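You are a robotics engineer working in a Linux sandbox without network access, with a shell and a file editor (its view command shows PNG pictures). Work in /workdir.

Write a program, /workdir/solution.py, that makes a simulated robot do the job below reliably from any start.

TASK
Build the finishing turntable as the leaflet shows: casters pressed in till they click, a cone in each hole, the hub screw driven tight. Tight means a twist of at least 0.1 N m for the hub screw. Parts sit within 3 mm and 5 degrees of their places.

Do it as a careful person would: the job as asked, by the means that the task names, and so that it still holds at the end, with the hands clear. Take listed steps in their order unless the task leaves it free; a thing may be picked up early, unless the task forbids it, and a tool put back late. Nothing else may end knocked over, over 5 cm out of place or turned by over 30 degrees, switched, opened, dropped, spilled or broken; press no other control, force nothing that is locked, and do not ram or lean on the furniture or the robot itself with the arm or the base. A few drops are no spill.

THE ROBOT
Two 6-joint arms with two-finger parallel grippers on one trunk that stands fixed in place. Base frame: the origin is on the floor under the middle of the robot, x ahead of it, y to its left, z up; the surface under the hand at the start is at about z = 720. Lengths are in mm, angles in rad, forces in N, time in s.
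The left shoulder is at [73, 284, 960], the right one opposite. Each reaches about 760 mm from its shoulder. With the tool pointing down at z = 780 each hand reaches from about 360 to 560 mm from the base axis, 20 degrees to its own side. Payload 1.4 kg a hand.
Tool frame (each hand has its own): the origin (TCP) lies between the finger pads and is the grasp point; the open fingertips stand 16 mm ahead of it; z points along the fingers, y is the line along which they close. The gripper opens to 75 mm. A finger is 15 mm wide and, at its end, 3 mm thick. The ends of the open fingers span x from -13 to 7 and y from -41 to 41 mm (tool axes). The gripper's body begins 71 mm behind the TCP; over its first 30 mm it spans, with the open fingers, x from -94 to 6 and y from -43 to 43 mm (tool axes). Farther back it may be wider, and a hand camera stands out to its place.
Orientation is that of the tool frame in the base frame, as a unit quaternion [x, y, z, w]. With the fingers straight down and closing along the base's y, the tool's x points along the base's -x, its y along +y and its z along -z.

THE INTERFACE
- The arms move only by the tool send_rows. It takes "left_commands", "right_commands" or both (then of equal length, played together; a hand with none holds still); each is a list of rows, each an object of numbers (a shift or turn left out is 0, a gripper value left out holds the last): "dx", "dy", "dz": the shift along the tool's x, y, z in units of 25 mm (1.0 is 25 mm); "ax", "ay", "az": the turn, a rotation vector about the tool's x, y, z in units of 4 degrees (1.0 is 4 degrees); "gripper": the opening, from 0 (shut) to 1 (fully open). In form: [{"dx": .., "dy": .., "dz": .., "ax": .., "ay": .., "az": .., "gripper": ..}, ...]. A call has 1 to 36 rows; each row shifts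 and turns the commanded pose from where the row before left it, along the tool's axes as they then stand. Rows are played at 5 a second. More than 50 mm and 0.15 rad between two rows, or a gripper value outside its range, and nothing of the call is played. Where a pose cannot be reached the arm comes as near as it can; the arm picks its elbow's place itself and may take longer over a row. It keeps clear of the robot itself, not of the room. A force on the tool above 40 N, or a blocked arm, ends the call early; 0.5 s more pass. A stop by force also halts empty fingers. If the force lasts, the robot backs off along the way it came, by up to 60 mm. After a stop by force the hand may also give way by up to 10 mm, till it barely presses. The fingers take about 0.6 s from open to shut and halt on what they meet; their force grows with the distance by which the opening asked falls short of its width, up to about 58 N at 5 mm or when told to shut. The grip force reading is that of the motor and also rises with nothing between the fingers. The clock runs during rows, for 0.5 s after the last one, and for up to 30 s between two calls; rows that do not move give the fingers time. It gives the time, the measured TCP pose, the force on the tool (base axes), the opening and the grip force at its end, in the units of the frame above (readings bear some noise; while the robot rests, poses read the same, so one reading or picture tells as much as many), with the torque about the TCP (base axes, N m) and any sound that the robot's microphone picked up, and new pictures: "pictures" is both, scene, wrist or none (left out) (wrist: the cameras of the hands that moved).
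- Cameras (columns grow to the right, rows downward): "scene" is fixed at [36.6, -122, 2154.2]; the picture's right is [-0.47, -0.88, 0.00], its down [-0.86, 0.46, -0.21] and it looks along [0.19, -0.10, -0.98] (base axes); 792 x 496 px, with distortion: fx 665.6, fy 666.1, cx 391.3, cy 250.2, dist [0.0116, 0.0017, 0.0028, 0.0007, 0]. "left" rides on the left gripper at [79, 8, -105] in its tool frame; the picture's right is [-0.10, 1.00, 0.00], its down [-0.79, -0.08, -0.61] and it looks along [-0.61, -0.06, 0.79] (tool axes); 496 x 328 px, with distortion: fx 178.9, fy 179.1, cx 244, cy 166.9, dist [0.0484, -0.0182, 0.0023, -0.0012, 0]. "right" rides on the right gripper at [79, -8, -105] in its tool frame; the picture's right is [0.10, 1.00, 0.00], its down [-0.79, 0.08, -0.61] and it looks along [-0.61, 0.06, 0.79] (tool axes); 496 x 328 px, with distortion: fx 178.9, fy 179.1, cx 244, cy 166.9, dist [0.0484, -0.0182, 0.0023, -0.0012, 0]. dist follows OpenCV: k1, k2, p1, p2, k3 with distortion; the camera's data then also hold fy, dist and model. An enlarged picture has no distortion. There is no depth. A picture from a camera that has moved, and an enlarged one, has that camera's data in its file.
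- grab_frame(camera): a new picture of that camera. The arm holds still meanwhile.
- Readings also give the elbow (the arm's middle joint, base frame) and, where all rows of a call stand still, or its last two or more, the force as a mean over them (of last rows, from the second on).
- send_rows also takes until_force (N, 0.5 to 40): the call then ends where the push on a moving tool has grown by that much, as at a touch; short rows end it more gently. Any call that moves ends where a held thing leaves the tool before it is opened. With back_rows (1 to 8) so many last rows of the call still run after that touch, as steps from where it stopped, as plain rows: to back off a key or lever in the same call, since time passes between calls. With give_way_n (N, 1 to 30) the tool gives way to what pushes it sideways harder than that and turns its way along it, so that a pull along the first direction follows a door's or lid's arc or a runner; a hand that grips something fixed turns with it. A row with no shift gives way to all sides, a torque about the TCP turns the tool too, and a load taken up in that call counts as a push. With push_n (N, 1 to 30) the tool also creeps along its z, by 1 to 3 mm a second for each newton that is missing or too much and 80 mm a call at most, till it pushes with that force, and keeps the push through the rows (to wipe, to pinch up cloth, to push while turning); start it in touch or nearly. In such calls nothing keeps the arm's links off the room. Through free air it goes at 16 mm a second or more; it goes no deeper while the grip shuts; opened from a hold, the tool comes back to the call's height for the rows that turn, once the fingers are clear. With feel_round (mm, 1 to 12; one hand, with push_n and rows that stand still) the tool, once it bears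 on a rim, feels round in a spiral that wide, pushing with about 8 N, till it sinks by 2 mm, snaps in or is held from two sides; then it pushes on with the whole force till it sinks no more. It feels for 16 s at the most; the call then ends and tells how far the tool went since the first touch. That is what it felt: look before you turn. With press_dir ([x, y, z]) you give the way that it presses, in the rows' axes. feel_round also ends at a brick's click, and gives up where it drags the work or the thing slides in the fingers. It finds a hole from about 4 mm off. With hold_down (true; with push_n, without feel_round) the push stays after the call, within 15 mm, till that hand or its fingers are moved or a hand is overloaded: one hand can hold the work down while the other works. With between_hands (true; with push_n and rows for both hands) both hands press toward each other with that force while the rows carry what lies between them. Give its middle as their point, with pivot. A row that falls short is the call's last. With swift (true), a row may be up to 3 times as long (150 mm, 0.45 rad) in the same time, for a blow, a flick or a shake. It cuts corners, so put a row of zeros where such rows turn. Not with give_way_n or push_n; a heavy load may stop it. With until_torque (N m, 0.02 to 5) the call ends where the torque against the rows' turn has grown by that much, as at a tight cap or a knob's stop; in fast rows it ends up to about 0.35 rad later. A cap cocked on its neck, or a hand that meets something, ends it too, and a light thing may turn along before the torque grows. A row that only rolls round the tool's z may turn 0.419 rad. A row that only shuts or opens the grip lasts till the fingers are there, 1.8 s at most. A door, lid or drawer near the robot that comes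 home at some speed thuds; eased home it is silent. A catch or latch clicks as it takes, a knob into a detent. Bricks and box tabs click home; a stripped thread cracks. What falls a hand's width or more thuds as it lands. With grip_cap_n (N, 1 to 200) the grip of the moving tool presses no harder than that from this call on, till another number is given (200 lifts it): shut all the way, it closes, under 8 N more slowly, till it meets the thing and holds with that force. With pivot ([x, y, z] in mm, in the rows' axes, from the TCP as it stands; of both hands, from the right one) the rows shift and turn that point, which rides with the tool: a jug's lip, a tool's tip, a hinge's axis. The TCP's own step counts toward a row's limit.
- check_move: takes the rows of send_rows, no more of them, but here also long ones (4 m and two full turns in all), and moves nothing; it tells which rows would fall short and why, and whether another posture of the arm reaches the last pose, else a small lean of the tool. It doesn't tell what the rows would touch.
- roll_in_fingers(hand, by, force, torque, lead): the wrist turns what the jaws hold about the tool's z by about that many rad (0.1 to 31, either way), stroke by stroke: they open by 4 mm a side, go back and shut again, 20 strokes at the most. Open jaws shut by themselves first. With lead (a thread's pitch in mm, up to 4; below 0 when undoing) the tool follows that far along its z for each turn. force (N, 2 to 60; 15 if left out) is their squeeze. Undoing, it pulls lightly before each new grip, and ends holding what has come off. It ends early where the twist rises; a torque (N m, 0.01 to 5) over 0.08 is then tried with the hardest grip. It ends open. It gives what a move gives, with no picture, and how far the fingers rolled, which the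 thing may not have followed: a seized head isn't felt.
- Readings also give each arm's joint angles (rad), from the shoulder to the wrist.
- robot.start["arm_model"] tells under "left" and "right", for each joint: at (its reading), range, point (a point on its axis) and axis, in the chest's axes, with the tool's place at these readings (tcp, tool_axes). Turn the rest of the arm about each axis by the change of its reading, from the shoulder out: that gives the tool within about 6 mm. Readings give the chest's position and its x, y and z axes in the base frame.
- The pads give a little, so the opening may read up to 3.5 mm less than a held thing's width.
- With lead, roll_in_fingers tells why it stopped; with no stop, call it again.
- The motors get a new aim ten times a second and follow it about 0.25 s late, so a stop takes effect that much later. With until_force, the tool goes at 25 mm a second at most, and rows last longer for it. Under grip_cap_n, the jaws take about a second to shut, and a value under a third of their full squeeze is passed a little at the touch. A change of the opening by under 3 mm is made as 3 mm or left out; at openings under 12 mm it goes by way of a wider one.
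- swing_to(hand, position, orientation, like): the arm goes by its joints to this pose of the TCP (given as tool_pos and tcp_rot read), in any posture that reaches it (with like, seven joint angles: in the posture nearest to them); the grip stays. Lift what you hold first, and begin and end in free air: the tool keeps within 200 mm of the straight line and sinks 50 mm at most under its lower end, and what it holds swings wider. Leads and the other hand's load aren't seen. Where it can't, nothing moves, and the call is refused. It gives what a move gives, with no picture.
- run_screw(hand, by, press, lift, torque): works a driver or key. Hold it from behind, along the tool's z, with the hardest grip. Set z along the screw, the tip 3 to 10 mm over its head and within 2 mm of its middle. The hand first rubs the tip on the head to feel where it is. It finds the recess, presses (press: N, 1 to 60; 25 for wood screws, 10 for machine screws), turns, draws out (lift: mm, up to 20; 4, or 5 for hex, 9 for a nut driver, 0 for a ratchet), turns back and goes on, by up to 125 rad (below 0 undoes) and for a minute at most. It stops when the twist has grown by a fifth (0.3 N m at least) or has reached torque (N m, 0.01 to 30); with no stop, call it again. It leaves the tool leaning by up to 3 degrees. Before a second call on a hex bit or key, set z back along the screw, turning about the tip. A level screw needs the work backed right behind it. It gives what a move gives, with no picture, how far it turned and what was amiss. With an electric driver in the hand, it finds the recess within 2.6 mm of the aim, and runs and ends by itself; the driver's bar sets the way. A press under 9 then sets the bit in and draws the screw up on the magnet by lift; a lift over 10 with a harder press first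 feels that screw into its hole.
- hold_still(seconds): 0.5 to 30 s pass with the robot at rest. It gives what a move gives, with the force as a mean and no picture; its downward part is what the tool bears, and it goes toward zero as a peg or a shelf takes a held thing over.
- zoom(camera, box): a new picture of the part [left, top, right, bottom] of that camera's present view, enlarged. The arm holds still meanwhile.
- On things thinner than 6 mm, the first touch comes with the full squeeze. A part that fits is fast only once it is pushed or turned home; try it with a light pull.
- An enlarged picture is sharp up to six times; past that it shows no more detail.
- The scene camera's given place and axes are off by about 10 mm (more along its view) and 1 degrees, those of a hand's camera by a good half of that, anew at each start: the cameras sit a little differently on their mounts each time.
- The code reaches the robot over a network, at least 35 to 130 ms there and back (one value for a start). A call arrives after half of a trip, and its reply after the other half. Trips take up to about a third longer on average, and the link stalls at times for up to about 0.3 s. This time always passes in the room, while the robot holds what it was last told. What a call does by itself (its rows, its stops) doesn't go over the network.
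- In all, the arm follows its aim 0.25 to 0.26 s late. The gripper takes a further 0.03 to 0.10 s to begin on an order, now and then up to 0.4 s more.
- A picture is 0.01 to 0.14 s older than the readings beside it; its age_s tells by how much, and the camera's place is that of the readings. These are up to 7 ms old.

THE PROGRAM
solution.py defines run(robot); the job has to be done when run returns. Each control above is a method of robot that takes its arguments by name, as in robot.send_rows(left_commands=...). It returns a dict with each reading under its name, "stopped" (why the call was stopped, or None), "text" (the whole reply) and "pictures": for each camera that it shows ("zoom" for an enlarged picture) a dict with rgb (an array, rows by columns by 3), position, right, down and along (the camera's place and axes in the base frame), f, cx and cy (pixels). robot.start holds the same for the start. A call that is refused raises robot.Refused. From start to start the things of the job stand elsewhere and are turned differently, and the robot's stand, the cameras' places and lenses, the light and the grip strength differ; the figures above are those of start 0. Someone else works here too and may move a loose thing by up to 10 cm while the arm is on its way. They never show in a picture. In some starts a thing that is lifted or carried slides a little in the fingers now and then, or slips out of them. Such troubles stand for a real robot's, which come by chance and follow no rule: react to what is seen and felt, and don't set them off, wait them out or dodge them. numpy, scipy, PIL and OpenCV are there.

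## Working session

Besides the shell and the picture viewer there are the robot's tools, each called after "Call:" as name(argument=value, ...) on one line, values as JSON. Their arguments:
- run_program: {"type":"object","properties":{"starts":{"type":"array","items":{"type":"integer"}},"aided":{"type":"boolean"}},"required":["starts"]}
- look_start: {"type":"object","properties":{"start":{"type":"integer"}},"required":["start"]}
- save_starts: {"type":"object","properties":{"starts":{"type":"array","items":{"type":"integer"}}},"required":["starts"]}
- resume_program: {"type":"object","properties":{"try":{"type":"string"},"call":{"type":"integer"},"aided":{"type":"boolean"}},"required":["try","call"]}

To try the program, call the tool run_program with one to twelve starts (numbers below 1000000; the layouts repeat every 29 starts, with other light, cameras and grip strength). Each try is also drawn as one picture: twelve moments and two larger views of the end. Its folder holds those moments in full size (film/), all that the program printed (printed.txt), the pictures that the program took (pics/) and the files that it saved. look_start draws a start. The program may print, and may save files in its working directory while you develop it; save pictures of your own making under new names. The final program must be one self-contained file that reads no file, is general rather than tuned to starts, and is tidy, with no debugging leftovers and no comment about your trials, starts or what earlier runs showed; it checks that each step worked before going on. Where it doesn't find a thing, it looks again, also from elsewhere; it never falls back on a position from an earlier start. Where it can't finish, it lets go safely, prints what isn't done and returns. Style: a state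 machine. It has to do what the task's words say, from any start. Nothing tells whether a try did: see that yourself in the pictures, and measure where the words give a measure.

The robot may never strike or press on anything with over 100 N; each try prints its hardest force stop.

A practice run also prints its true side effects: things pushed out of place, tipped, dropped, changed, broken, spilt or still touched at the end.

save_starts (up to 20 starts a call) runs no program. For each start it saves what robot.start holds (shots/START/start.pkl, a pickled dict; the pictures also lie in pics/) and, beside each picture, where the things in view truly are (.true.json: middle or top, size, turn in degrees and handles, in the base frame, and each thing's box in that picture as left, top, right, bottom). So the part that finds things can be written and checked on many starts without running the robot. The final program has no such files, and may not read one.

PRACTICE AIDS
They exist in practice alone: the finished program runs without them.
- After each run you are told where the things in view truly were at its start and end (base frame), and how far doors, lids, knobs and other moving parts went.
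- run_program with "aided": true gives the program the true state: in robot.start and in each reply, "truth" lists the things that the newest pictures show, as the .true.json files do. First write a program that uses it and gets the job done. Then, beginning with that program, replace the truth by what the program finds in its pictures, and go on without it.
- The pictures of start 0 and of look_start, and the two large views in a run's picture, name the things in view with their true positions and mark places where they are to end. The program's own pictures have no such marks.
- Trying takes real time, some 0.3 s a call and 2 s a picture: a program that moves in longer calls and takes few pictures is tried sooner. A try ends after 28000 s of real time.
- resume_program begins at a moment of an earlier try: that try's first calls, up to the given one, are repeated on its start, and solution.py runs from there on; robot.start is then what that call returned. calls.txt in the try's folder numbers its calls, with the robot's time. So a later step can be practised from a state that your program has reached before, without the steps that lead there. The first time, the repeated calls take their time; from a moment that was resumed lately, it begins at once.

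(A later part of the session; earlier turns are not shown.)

```bash
cd /workdir; ls; wc -l src/*.py; cat batch; ls runs | tail -15
```

```text
an1.py
an2.py
bak
batch
build.py
calls29.pkl
checks.pkl
data.py
dev
devtools.py
e1.py
edit.py
exp
kin.py
l.py
lag.npy
lint.py
mock.log
mock.py
mont.py
o.sh
o1.txt
o2.txt
p1.py
p2.py
p3.py
p4.py
pics
resume.txt
runs
s.py
shots
show.py
snap.py
solution.py
src
start0
sum41.py
t1.py
t10.py
t11.py
t12.py
t13.py
t14.py
t15.py
t16.py
t17.py
t18.py
t19.py
t2.py
t20.py
t21.py
t22.py
t23.py
t24.py
t25.py
t26.py
t27.py
t28.py
t29.py
t3.py
t30.py
t31.py
t32.py
t33.py
t34.py
t35.py
t36.py
t37.py
t38.py
t39.py
t4.py
t40.py
t41.out
t41.py
t42.py
t43.py
t44.py
t45.py
t46.py
t47.py
t48.py
t49.py
t5.py
t50.py
t51.py
t52.py
t53.py
t54.py
t55.py
t56.py
t57.py
t58.py
t59.py
t6.py
t60.py
t61.py
t62.py
t63.py
t64.py
t65.py
t66.py
t67.py
t68.py
t69.py
t7.py
t70.py
t71.py
t72.py
t73.py
t74.py
t75.py
t76.py
t7b.py
t8.py
t9.py
truths.pkl
v.py
view
w.py
   160 src/a_geometry.py
   263 src/c_view.py
   302 src/d_shapes.py
   162 src/e_calibration.py
   187 src/f_plates.py
   219 src/g_arm.py
   230 src/h_scene.py
   192 src/i_parts.py
   152 src/j_pilot.py
   241 src/k_hand.py
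   227 src/l_cell.py
   107 src/m_plan.py
   646 src/n_job.py
  3088 total
035
033_start4
033_start5
034_start20
035_start29
035_start31
035_start35
035_start36
035_start38
035_start39
035_start40
035_start42
035_start48
035_start50
035_start51
035_start54
```

```bash
cd /workdir; cat src/l_cell.py
```

```text
# ---------------------------------------------------------------- the robot at its table

class Cell:
    """Both arms and all that they know of the table."""

    STATIONS = ((300, 380, -3), (420, 300, 8), (500, 380, 20), (500, 130, 20), (390, 80, 13), (300, 150, -2))
    STATION_HEIGHT, TILES = 1005, ((28, 0, 244, 143), (244, 0, 460, 143))
    HOLED = (BASE, PLATTER, CASTER_TRAY, CONE_TRAY)
    MOUNTED, REACH = TABLE + 35, 780

    def __init__(self, robot):
        start = robot.start
        self.scene = Scene()
        self.calibration = Calibration({hand: inverse(read_pose(start, hand)) @ picture_pose(start["pictures"][hand])
                                        for hand in SIDES})
        self.arms = {hand: Hand(robot, hand, self.calibration, self.scene) for hand in SIDES}
        self.survey = []

    def other(self, arm):
        return self.arms["left" if arm.hand == "right" else "right"]

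    def make_way(self, arm):
        """Park the other arm unless it holds something, and tell the scene where to reckon with the arms."""
        other = self.other(arm)
        if not other.held:
            arm.note_place(arm.q)
            other.park()
        arm.note_place(arm.parked)
        other.note_place(other.q if other.held else other.parked)

    def view_of(self, arm, target, distance, radius, opening=None, **wishes):
        """A picture of a point from a well-chosen place, or None if the arm has none."""
        self.make_way(arm)
        for q in islice(arm.viewpoints(target, distance, **wishes), 4):
            try:
                arm.travel(q, opening)
            except NoWay:
                continue
            return arm.look(target, radius)
        return None

    def sight(self, target, distance, radius, **wishes):
        """A picture of a point by the nearest empty hand that gets one."""
        arms = sorted((arm for arm in self.arms.values() if not arm.held), key=lambda arm: length(target - shoulder(arm.side)))
        for arm, eased_wishes in [(arm, more) for more in ({}, {"margin": 12}) for arm in arms]:
            view = self.view_of(arm, target, distance, radius, **{**wishes, **eased_wishes})
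            if view:
                return view
        raise NoWay(f"no camera gets a sight of {target.round()}")

    # ------------------------------------------------------------ the first look round

    def sweep(self, height):
        """Pictures of the whole table from high above it."""
        views = []
        for arm in self.arms.values():
            self.make_way(arm)
            for x, y, pitch in self.STATIONS:
                pose = hand_pose([x, y * arm.side, self.STATION_HEIGHT + height], 0, pitch)
                arm.follow(arm.between(arm.q, joints_for(arm.side, pose)), arm.FULL_OPENING)
                views += [arm.picture(tile) for tile in self.TILES]
            arm.follow(arm.between(arm.q, arm.parked))
        return views

    def calibrate(self, views):
        """Learn the arms' errors from the plates that these views show, and place those plates in the scene."""
        calibration = self.calibration
        self.survey += views
        for view in views:
            calibration.locate(view)
            holes = find_holes(view, TABLE + 18)
            for plate in self.HOLED:
                fit = find_plate(plate, view, holes, TABLE)
                if fit:
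                    calibration.add(view, plate, fit)
        calibration.solve()
        for view in self.survey:
            calibration.locate(view)
        for plate, spot in calibration.latest.items():
            self.scene.set_fixture(plate, calibration.spots[spot])

    def place_fixtures(self):
        """Find the trays and the driver in the survey, and map what else stands about."""
        scene = self.scene
        for tray in (CASTER_TRAY, CONE_TRAY, HUB_TRAY):
            if tray not in self.calibration.latest:
                scene.fixtures.pop(tray, None)
                fit = find_outline(tray, self.survey, scene.covered(scene.fixtures.values(), 4))
                if fit.support > 0.3:
                    scene.set_fixture(tray, fit.pose)
        for shape, pose in zip((BLOCK, DRIVER), find_driver(self.survey) or ()):
            scene.set_fixture(shape, pose)
        scene.map_clutter(self.survey)

    def study_base(self):
        """Look at the base with both hands from several sides, which ties the arms to each other."""
        for arm in self.arms.values():
            views = []
            for slant, opening in ((30, 42), (30, 20), (45, 68), (10, 75)):
                target = self.scene.fixtures[BASE].middle
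                view = self.view_of(arm, target, 320, 125, opening, slant=slant, unlike=views, margin=60)
                views += [view] if view else []
            self.calibration.find_fingers(arm.hand, views)
            self.calibrate(views)

    # ------------------------------------------------------------ keeping up with things

    def level_of(self, plate):
        return self.MOUNTED if self.scene.fixtures[plate].pose[2, 3] > (TABLE + self.MOUNTED) / 2 else TABLE

    def place_plate(self, plate, pose):
        """Note a plate's pose; the base stays under a mounted platter."""
        self.scene.set_fixture(plate, pose)
        if self.level_of(plate) == self.MOUNTED:
            self.scene.set_fixture(BASE, placed(self.scene.fixtures[BASE].pose, [*place(pose)[:2], TABLE]))

    def fit_plate(self, plate, view, span, spin=6, pose=None):
        """A plate's fit in a view, up to a span (mm) from a pose or from where it was. The base may have spun that
        far (degrees), and the platter by any angle."""
        pose = self.scene.fixtures[plate].pose if pose is None else pose
        seats = [seat for seat in self.scene.fitted if seat.plate is plate]
        view = view.without([hull for arm in self.arms.values() if arm.held and arm.hand != view.hand
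                             for hull in arm.held.shape.hulls(arm.pose @ arm.held.pose) + FINGERS.hulls(arm.pose, arm.opening)])

        def fitted(shape, start, view):
            level = leaning([*place(start)[:2], self.level_of(plate)], np.degrees(np.arctan2(start[1, 0], start[0, 0])), 0)
            return fit_pose(shape, start, [view], spread_matrix((0.5, 0.5, 3), (3, 3, 2)), (2.5, 1.5, 1.0, 0.6), level)

        laden = Laden(plate, seats)
        if plate is not PLATTER:
            return fitted(laden, next(likely_poses(laden, view, pose, span, spin)), view)
        bare = view.without_yellow()
        filled = [any(np.allclose(seat.foot[:2], hole) for seat in seats) for hole in PLATTER.holes]
        start = turn_platter(view, fitted(PLATTER_RIM, next(likely_poses(PLATTER_RIM, bare, pose, span, 0)), bare).pose, filled)
        starts = start @ turn(2, np.radians(np.arange(-6, 6.1)))
        return fitted(laden, starts[edge_score(laden.edges(view, start), starts, view, 1.2).argmax()], view)

    def track(self, plate, view, span=5.0, spin=6):
        """Follow a plate in a view; tells whether it was there. Its edges show less well from low down."""
        fit = self.fit_plate(plate, view, span, spin)
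        there = fit.support > np.interp(unit(view.eye - place(fit.pose))[2], (0.4, 0.65), (0.36, 0.5))
        if there:
            self.place_plate(plate, fit.pose)
        return there

    def relate_platter(self, arm, height):
        """Place the base by how the other hand sees it lie to the held platter, which rests that high above it."""
        own = arm.pose @ arm.held.pose
        view = self.other(arm).look(place(own) - [0, 0, 20], 130)
        base = self.fit_plate(BASE, view, 6)
        view = view.without(FINGERS.hulls(arm.pose, arm.opening) + PLATTER.hulls(own)[1:])
        seen = fit_pose(PLATTER, placed(own, [*place(own)[:2], base.pose[2, 3] + height]), [view],
                        spread_matrix((0.5, 0.5, 3), (5, 5, 0.2)), (7.0, 4.0, 2.5, 1.5, 1.0))
        if min(base.support, seen.support) > 0.35:
            self.place_plate(BASE, shift(*place(own) - place(seen.pose)) @ base.pose)

    def relate_bit(self, arm, mouth):
        """Correct the held driver's pose by how the other hand sees its bit stand beside the mouth of the block's hole."""
        block, own = self.scene.fixtures[BLOCK], arm.pose @ arm.held.pose
        try:
            view = self.sight(place(mouth) + [0, 0, 15], 220, 95, slant=50, skip=[block])
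        except NoWay:
            return
        top, pose = placed(mouth, [*place(mouth)[:2], TABLE + BLOCK.thickness]), placed(block.pose, [*place(mouth)[:2], TABLE])
        pin(view, BLOCK, pose, [], 24)
        if pin(view, Hole(BLOCK.hole_radius), top, [(BLOCK, pose)], 4) > 0.3:
            tip, support = find_bit([view], placed(own, [*place(own)[:2], top[2, 3]]), 16)
            change = (view.at_height(view.project(place(tip)), top[2, 3]) - place(own)) * [1, 1, 0]
            if support > 0.35 and length(change) < 25:
                arm.held.pose = inverse(arm.pose) @ shift(*change) @ own

    def search_plate(self, plate, view):
        """A plate's best fit in a view, however far it has been moved."""
        shape, spin = (PLATTER_RIM, 0) if plate is PLATTER else (plate, 36)
        starts = islice(likely_poses(shape, view, self.scene.fixtures[plate].pose, 130, spin, 22), 5)
        return max((self.fit_plate(plate, view, 6, 6, start) for start in starts), key=lambda fit: fit.support * min(fit.in_sight, 0.6))

    def refind(self, plate):
        """Look for a plate that is no longer where it was."""
        views = []
        for _ in range(3):
            views.append(self.sight(self.scene.fixtures[plate].middle, 330, 230, slant=15, unlike=views, apart=25, margin=50))
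            fit = self.search_plate(plate, views[-1])
            if fit.support > 0.5 and fit.in_sight > 0.4:
                return self.place_plate(plate, fit.pose)
        raise Trouble(f"the {plate.name} isn't to be seen near its last place")

    def refind_driver(self):
        views = []
        for _ in range(2):
            views.append(self.sight(self.scene.fixtures[BLOCK].middle, 380, 230, slant=40, unlike=views, margin=70,
                                    skip=[self.scene.fixtures[BLOCK], self.scene.fixtures[DRIVER]]))
        for shape, pose in zip((BLOCK, DRIVER), find_driver(views) or ()):
            self.scene.set_fixture(shape, pose)

    def notice(self, views, wanted, near, radius, least=0.36):
        """Find the loose parts that views show round a point, in place of those known there."""
        scene = self.scene
        found = find_parts(scene, [Evidence(view, scene) for view in views], wanted, near, radius, least)
        found = [part for part in found if min(length(part.middle - shoulder(side)) for side in SIDES.values()) < self.REACH]
        scene.loose = [part for part in scene.loose if length((part.middle - near)[:2]) > 0.7 * radius
                       and all(new.distance(part.middle[None])[0] > 5 for new in found)]
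        scene.loose += [Thing(part.shape, part.pose, part.agreement) for part in found]

    def follow_part(self, arm, part):
        """Fit a part anew in a picture by the hand that is about to take it."""
        if part.shape is PLATTER:
            there = self.track(PLATTER, arm.look(part.middle, 110), 8)
        else:
            pose = relocate(self.scene, part, arm.look(part.middle, 0.65 * part.shape.extent + 14))
            there = pose is not None
            part.pose = pose if there else part.pose
        if not there:
            raise Trouble(f"the {part.shape.name} isn't under the hand")

    def look_into(self, seats):
        """For some seats of one plate: the part, if any, that pictures from two sides show at each, as a pose in the seat's axes."""
        plate, single, wide, sights = seats[0].plate, len(seats) == 1, [], []
        for _ in range(2):
            middle = np.mean([seat.middle for seat in seats], 0)
            wide.append(self.sight(middle, 190 if single else 270, 120, slant=32, unlike=wide, apart=50, skip=seats))
            if not self.track(plate, wide[-1], 8, 12):
                self.refind(plate)
                raise Trouble(f"the {plate.name} had moved")
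            view = self.arms[wide[-1].hand].look(seats[0].middle, 36) if single else wide[-1]
            sights.append([view.from_frame(seat.pose) for seat in seats])
        return [seat.find(views) for seat, views in zip(seats, zip(*sights))]
```

```bash
cd /workdir; cat src/f_plates.py; cat src/e_calibration.py
```

```text
# ---------------------------------------------------------------- finding the wooden plates

def find_holes(view, height):
    """Dark round spots in wood, as rows of x, y and radius on a level plane."""
    red = view.smooth[..., 0]
    size = int(np.clip(26 * view.scale(view.at_height(view.size / 2, height)), 25, 121)) | 1
    around = cv2.morphologyEx(red, cv2.MORPH_CLOSE, np.ones((size, size), np.uint8))
    dark = ((red < 0.66 * around) & (around > 50) & (view.clear > 0)).astype(np.uint8)
    holes = []
    for contour in cv2.findContours(dark, cv2.RETR_LIST, cv2.CHAIN_APPROX_NONE)[0]:
        if not 8 <= len(contour) <= 4 * size:
            continue
        rim = view.at_height(contour[:, 0], height)[:, :2]
        middle = (rim.min(0) + rim.max(0)) / 2
        radii = length(rim - middle)
        radius = radii.mean() + 0.5 / view.scale(np.r_[middle, height])
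        if 2.5 < radius < 11.5 and radii.std() < 0.22 * radius:
            holes.append(np.r_[middle, radius])
    return np.array(holes).reshape(-1, 3)


def match_holes(plate, holes, least):
    """Ways to lay a plate's hole pattern on found holes: (pattern indices, found holes, heading, middle)."""
    found = holes[abs(holes[:, 2] / plate.hole_radius - 1) < 0.3]
    if not least <= len(found) <= 40:
        return []
    spots, pattern = found[:, 0] + 1j * found[:, 1], plate.holes[:, 0] + 1j * plate.holes[:, 1]
    i, j = np.triu_indices(len(spots), 1)
    a, b = np.nonzero(~np.eye(len(pattern), dtype=bool))
    factor = (spots[j] - spots[i])[:, None] / (pattern[b] - pattern[a])
    middle = spots[i][:, None] - factor * pattern[a]
    fits = abs(abs(factor) - 1) < 0.14
    factor, middle = factor[fits], middle[fits]
    gaps = abs((middle[:, None] + factor[:, None] * pattern)[..., None] - spots)
    near = gaps.min(2) < 7.0
    matches = []
    for k in np.argsort(-(near * (1 - gaps.min(2) / 30)).sum(1)):
        if near[k].sum() < least or len(matches) == 3:
            break
        if all(abs(middle[k] - other[3]) > 20 for other in matches):
            matches.append((np.nonzero(near[k])[0], found[gaps[k].argmin(1)[near[k]]], np.angle(factor[k]), middle[k]))
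    return matches


def find_plate(plate, view, holes, height, spread=(4.0, 15.0)):
    """The best fit of a plate whose underside is at about the given height, or None."""
    best = None
    prior = spread_matrix((spread[0], spread[0], 60), (100, 100, spread[1]))
    for indices, found, heading, middle in match_holes(plate, holes, 4):
        pixels = view.project(np.c_[found[:, :2], np.full(len(found), height + plate.thickness)])
        level = T = leaning([middle.real, middle.imag, height], np.degrees(heading), 0)
        points = np.array([plate.hole(index) for index in indices])
        for _ in range(4):
            gap = (pixels - view.project(carry(T, points))).ravel()
            J = np.array([(view.project(carry(nudged(T, 1e-4 * e), points)) - pixels).ravel() + gap
                          for e in np.eye(6)]).T / 1e-4
            T = nudged(T, np.linalg.solve(J.T @ J + prior, J.T @ gap + prior @ step_between(T, level)))
        square = len(plate.half) == 2 and plate.half[0] == plate.half[1]
        for angle in (0, 60, 120) if square else (0,):
            start = T @ turn(2, np.radians(angle))
            fit = fit_pose(plate, start, [view], prior, (2.5, 1.5, 1.0), level @ turn(2, np.radians(angle)))
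            if fit.in_sight > 0.45 and fit.support > 0.55 and (best is None or fit.support > best.support):
                best = fit
    return best


LEVEL = spread_matrix((0.05, 0.05, 30), (30, 30, 0.1))


def darkest(views, point):
    """The brightness of the darkest spot round a point, in the views that show it."""
    spots = point + grid(range(-5, 6), range(-5, 6), [0])
    shown = [view for view in views if view.scale(point) < 50 and view.open_at(view.project(spots)).all()]
    return np.median([sample(view.smooth, view.project(spots))[:, 0].min() for view in shown] or [128])


def find_outline(plate, views, ignored):
    """A plate's best fit among the likeliest places on the table, told by its outline and turned to suit its first hole.
    The ignored cells of the coarse raster speak neither for nor against it."""
    (seen, bare), (_, wood) = (from_above(views, TABLE + plate.thickness, colour) for colour in (BARE, WOOD))
    wooden = np.where((seen > 0.05) & ~ignored, wood - bare, 0).astype(np.float32)
    span, headings = COARSE.cell * np.arange(-34, 35), range(0, 180, 5)
    matches, fits, points = [], [], COARSE.points(TABLE)
    for heading in headings:
        depth = plate.distance(carry(turn(2, -np.radians(heading)), grid(span, span, plate.middle[:, 2]))).reshape(len(span), -1)
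        inside, around = depth < -2, (depth > 4) & (depth < 20)
        matches.append(cv2.filter2D(wooden, -1, (inside / inside.sum() - around / around.sum()).astype(np.float32)))
    match, best_heading = np.max(matches, 0), np.argmax(matches, 0)
    for _ in range(3):
        cell = np.unravel_index(match.argmax(), match.shape)
        fits.append(fit_pose(plate, leaning(points[cell], headings[best_heading[cell]], 0), views, LEVEL, (8.0, 4.0, 2.0, 1.2)))
        match[length(points - points[cell]) < plate.extent] = -2
        if max(fit.support for fit in fits) > 0.45:
            break
    fit = max(fits, key=lambda fit: fit.support)
    fit.pose = min(fit.pose, fit.pose @ turn(2, np.pi), key=lambda T: darkest(views, place(T @ shift(*plate.hole(0)))))
    return fit


def likely_poses(shape, view, pose, span, spin, steps=4):
    """Distinct level poses, the likeliest first, that lie up to so many steps, a span (mm) and a spin (degrees) from a pose."""
    across = np.linspace(-span, span, 2 * steps + 1)
    gap = max(0.6 * span / steps, 1.5)
    x, y, angle = grid(across, across, np.linspace(-spin, spin, 2 * int(spin / (1.3 * gap)) + 1)).T
    poses, edges = shift(x, y) @ pose @ turn(2, np.radians(angle)), shape.edges(view, pose)
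    merit = np.concatenate([edge_score(edges, some, view, gap) for some in np.array_split(poses, len(poses) // 1000 + 1)])
    merit -= 0.01 * ((x ** 2 + y ** 2) / span ** 2 + (angle / max(spin, 1)) ** 2)
    while merit.max() > -1:
        best = merit.argmax()
        yield poses[best]
        merit[(np.hypot(x - x[best], y - y[best]) < 4 * gap) & (abs(angle - angle[best]) < 3 * gap)] = -1


def cone_votes(view, poses):
    """How yellow (-1 to 1; 0 if hidden) a view is where cones would stand at these poses."""
    uv = view.project(carry(poses, np.r_[ring(9, 15, 8), ring(6, 24, 6), ring(2, 33, 3)]))
    return (view.open_at(uv) * (2 * sample(view.colours()[..., YELLOW].copy(), uv) - 1)).mean(-1)


def turn_platter(view, T, filled):
    """The platter's pose, turned to suit the cones and empty holes that a view shows;
    filled tells in which holes cones are expected."""
    angles = np.arange(0, 360, 1.5)
    turned = T @ turn(2, np.radians(angles))
    poses = turned @ shift(*PLATTER.hole(0))
    cones = cone_votes(view, poses @ shift(z=-8))
    holes = edge_score(Edges.circle(PLATTER.hole_radius, 0, 16, contrast=1), poses, view.without_yellow(), 1.3) - 0.3
    away = np.minimum(angles, 360 - angles)
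    merit = -0.15 * np.minimum(away / 15, 1) - 0.15 * np.minimum(away / 60, 1.5)
    for k, full in enumerate(filled):
        merit += np.roll(np.maximum(cones * (1 if full else 0.6), holes * (0.6 if full else 1)), -k * len(angles) // 6)
    return turned[merit.argmax()]


def find_driver(views):
    """The poses of the driver's block and of the driver standing in it, or None."""
    bars = []
    for view in views:
        maps = view.colours()
        beside_green = cv2.dilate((maps[..., GREEN] > 0.7).astype(np.uint8), disc(view.focal / 18))
        rows, columns = np.nonzero(maps[..., RED] * beside_green * view.clear)
        if len(rows) > 3:
            bars.append((view, view.at_height([np.median(columns), np.median(rows)], DRIVER.REST + DRIVER.BAR[:, 2].mean())))
    if not bars:
        return None
    views, bar = [view for view, _ in bars], np.median([point for _, point in bars], axis=0)
    across = np.arange(-45, 46, 3.0)
    spots = grid(bar[0] + across, bar[1] + across, [TABLE], range(0, 180, 10))
    poses = leaning(spots[:, :3], spots[:, 3], 0)
    scores = np.zeros(len(poses))
    for heading in range(0, 180, 10):
        some = spots[:, 3] == heading
        scores[some] = sum(edge_score(BLOCK.edges(view, placed(poses[some][0], bar * [1, 1, 0] + [0, 0, TABLE])), poses[some], view, 3.0)
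                           for view in views)
    block = fit_pose(BLOCK, poses[scores.argmax()], views, LEVEL, (5.0, 3.0, 1.5, 1.0))
    away = place(block.pose) - bar
    start = leaning([*place(block.pose)[:2], DRIVER.REST], np.degrees(np.arctan2(away[1], away[0])), 0)
    driver = fit_pose(DRIVER, start, views, spread_matrix((0.5, 0.5, 10), 0.5))
    return (block.pose, driver.pose) if block.support > 0.35 else None


def pin(view, shape, pose, others, span=7.0):
    """Shift a view's camera by up to a span (mm) so that it shows a shape at its pose; other things help to find it."""
    across = np.linspace(-span, span, 21)
    moves = shift(*(grid(across, across, [0]) @ view.pose[:3, :3].T).T)
    scores = sum(edge_score(thing.edges(view, T), moves @ T, view, span / 9) for thing, T in [(shape, pose), *others])
    view.pose = inverse(moves[scores.argmax()]) @ view.pose
    fit = fit_pose(shape, pose, [view], spread_matrix(1, (2, 2, 0.3), view.pose[:3, :3]), (2.0, 1.2, 0.8, 0.6))
    view.pose = shift(*(carry(pose, shape.middle) - carry(fit.pose, shape.middle))[0]) @ view.pose
    return fit.support


def find_bit(views, guess, span):
    """The pose of the driver's bit, up to a span (mm) off the guess, and how well the views bear it out."""
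    lines = []
    for view in views:
        sight = unit((place(guess) - view.eye) * [1, 1, 0])
        poses = np.array([nudged(guess, np.r_[sight * np.radians(lean), np.cross([0, 0, offset], sight)])
                          for offset, lean in grid(np.arange(-span, span, 0.4), np.arange(-4, 4.1, 0.4))])
        start = poses[edge_score(SHAFT.edges(view, guess), poses, view, 0.6).argmax()]
        lines.append(fit_pose(SHAFT, start, [view], spread_matrix(1, (3, 3, 0.1)), (1.5, 1, 0.6)))
    information = spread_matrix(4, (10, 10, 0.01)) + sum(line.information for line in lines)
    pose = nudged(guess, np.linalg.solve(information, sum(line.information @ step_between(guess, line.pose) for line in lines)))
    poses = pose @ shift(z=np.arange(-span, span, 0.4))
    pose = poses[sum(edge_score(BIT.edges(view, pose), poses, view, 0.8) for view in views).argmax()]
    pose = fit_pose(BIT, pose, views, spread_matrix(0.01, (0.01, 0.01, 2)), (1.5, 1, 0.6)).pose
    return pose, min(line.support for line in lines)
# ---------------------------------------------------------------- calibration of the arms

def gravity_torques(points, axes, tool):
    """Torque (N m) of the links' weight about each joint."""
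    hand = points[..., 4, :] + 70 * tool[..., :3, 2]
    middles = [(points[..., k, :] + points[..., k + 1, :]) / 2 for k in (1, 2, 3)] + [points[..., 4, :], hand]
    torques = np.zeros(points.shape[:-1])
    for last, (middle, mass) in enumerate(zip(middles, (1.47, 0.98, 0.47, 0.4, 0.6)), 2):
        moment = np.cross(middle[..., None, :] - points[..., :last, :], [0, 0, -9.81e-3 * mass])
        torques[..., :last] += (moment * axes[..., :last, :]).sum(-1)
    return torques


class Calibration:
    """Where the hands and their cameras truly are, learnt from pictures of the wooden plates.

    Per arm: joint offsets, sag under gravity, gear play, the stand's tilt and shift, and the
    camera's turn and shift on its mount. Each resting place of a plate is solved for as well."""

    MEAN = np.r_[np.zeros(6), 0, .0007, .001, .01, .015, 0, -.003, -.002, -.0005, -.001, -.001, -.001,
                 0, -.01, 0, np.zeros(9)]
    SPREAD = np.r_[.012, .012, .012, .06, .03, .05, 1e-6, .001, .002, .007, .012, 1e-6, np.full(6, .0008),
                   .007, .006, 1e-6, 12, 6, 8, np.full(3, .008), np.full(3, 8.0)]
    SIZE = len(MEAN)
    JOINT_NOISE = 0.0007

    def __init__(self, mounts):
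        self.nominal = mounts
        self.values = {hand: self.MEAN.copy() for hand in SIDES}
        self.fingers = {}
        self.spots, self.sightings, self.latest = [], [], {}

    def mount(self, hand):
        return nudged(self.nominal[hand], self.values[hand][24:])

    def tool_in_camera(self, hand):
        T = inverse(self.mount(hand))
        return placed(T, self.fingers.get(hand, place(T)))

    def find_fingers(self, hand, views):
        """Measure where the fingers are in front of their camera; tells whether their edges were found."""
        views = [view.alone() for view in views]
        start = inverse(self.mount(hand))
        across = np.arange(-14, 14.1, 1.4)
        offsets = grid(across, across, [0.0]) + np.arange(-28, 28.1, 4)[:, None, None] * unit(place(start))
        poses = shift(*offsets.reshape(-1, 3).T) @ start
        scores = sum(edge_score(FINGERS.edges(view, start), poses, view, 1.2) for view in views)
        fit = fit_pose(FINGERS, poses[scores.argmax()], views, spread_matrix(0.3, 8), (2.0, 1.2, 0.8, 0.5), start)
        if fit.support > 0.55:
            self.fingers[hand] = place(fit.pose)
        return fit.support > 0.55

    def frames(self, hand, q, play):
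        value, side = self.values[hand], SIDES[hand]
        torques = gravity_torques(*joint_frames(side, q))
        points, axes, flange = joint_frames(side, q + value[:6] + value[6:12] * torques + value[12:18] * play)
        stand = nudged(shift(*shoulder(side)), value[18:24]) @ shift(*-shoulder(side))
        return carry(stand, points), axes @ stand[:3, :3].T, stand @ flange, torques

    def camera(self, hand, q, play):
        return self.frames(hand, q, play)[2] @ self.mount(hand)

    def tool(self, hand, q, play=0.0):
        return self.camera(hand, q, play) @ self.tool_in_camera(hand)

    def joints(self, hand, T, rounds=4):
        """The joint readings at which the tool truly has the pose(s) T."""
        side = SIDES[hand]
        q = joints_for(side, T)
        for _ in range(rounds):
            q = joints_for(side, T @ inverse(self.tool(hand, q)) @ forward(side, q))
        return q

    def slack(self, hand):
        """How much farther the joints must be read to have moved, owing to their play."""
        return -self.values[hand][12:18]

    def locate(self, view):
        view.pose = self.camera(view.hand, view.q, view.play)
        view.tool = view.pose @ self.tool_in_camera(view.hand)
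        margin = 1.0 if view.hand in self.fingers else 4.0
        view.clear = 1 - view.paint(view.blank(), FINGERS.hulls(view.tool, view.opening, margin))

    def add(self, view, plate, fit):
        """Note a sighting of a plate that lies on the table."""
        if plate not in self.latest:
            self.latest[plate] = len(self.spots)
            self.spots.append(fit.pose)
        spot = self.spots[self.latest[plate]]
        pose, frame = plate.turned_like(fit.pose, spot), np.kron(np.eye(2), view.pose[:3, :3])
        if length(step_between(spot, pose)[:3]) < 0.8:
            self.sightings.append([view.hand, view.q, view.play, self.latest[plate], inverse(view.pose) @ pose,
                                   frame.T @ fit.information @ frame])

    def split_moved(self):
        """Give a plate a new resting place if its sightings jump at some time; tells whether one did."""
        for plate, spot in self.latest.items():
            own = [s for s in self.sightings if s[3] == spot]
            poses = np.array([self.camera(*s[:3]) @ s[4] for s in own])
            jumps = length(np.diff(place(poses), axis=0))
            if len(own) > 1 and jumps.max() > 14:
                self.latest[plate] = len(self.spots)
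                self.spots.append(poses[-1])
                for sighting in own[jumps.argmax() + 1:]:
                    sighting[3] = self.latest[plate]
                return True
        return False

    def _arm_equations(self, hand, start):
        sightings = [s for s in self.sightings if s[0] == hand]
        if not sightings:
            return
        plays = np.array([s[2] for s in sightings])
        frames = zip(*self.frames(hand, np.array([s[1] for s in sightings]), plays))
        mount = self.mount(hand)
        for (_, _, play, spot, seen, information), (points, axes, flange, torques) in zip(sightings, frames):
            camera = flange @ mount
            implied = camera @ seen

            def turning(about, through):
                return np.c_[about, np.cross(about, place(implied) - through)].T

            def moving(along):
                return np.r_[np.zeros((3, 3)), along]

            joints, R = turning(axes, points), flange[:3, :3]
            J = np.c_[joints, joints * torques, joints * play, turning(np.eye(3), points[0]), moving(np.eye(3)),
                      turning(R.T, place(camera)), moving(R), -np.eye(6)]
            frame = np.kron(np.eye(2), camera[:3, :3])
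            information = frame @ information @ frame.T
            noise = self.JOINT_NOISE ** 2 * joints @ joints.T + np.diag([1e-6] * 3 + [0.04] * 3)
            weight = information @ np.linalg.inv(np.eye(6) + noise @ information)
            gap = step_between(self.spots[spot], implied)
            yield np.r_[start:start + self.SIZE, 2 * self.SIZE + 6 * spot + np.arange(6)], J, weight, gap

    def solve(self):
        count = 2 * self.SIZE + 6 * len(self.spots)
        for strictness in (0, 0, 0.01, 0.1, 1, 1):
            H, g = np.zeros((count, count)), np.zeros(count)

            def add(columns, J, weight, gap):
                H[np.ix_(columns, columns)] += J.T @ weight @ J
                g[columns] -= J.T @ weight @ gap

            for start, hand in zip((0, self.SIZE), SIDES):
                own = start + np.arange(self.SIZE)
                add(own, np.eye(self.SIZE), np.diag(self.SPREAD ** -2), self.values[hand] - self.MEAN)
                if hand in self.fingers:
                    tcp = carry(self.mount(hand), self.fingers[hand][None])[0]
                    J = np.c_[np.cross(np.eye(3), tcp - place(self.mount(hand))).T, np.eye(3)]
                    add(own[24:], J, np.eye(3) / 0.8 ** 2, tcp)
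                for columns, J, weight, gap in self._arm_equations(hand, start):
                    add(columns, J, weight / (1 + gap @ weight @ gap / 15 * strictness), gap)
            for spot, pose in enumerate(self.spots):
                gap = np.r_[np.cross([0, 0, 1], pose[:3, 2]), 0, 0, pose[2, 3] - TABLE]
                add(2 * self.SIZE + 6 * spot + np.arange(6), np.eye(6), spread_matrix((0.03, 0.03, 90), (300, 300, 0.1)), gap)
            step = np.linalg.solve(H, g)
            for start, hand in zip((0, self.SIZE), SIDES):
                self.values[hand] += step[start:start + self.SIZE]
            self.spots = [nudged(pose, s) for pose, s in zip(self.spots, step[2 * self.SIZE:].reshape(-1, 6))]
        if self.split_moved():
            self.solve()
```

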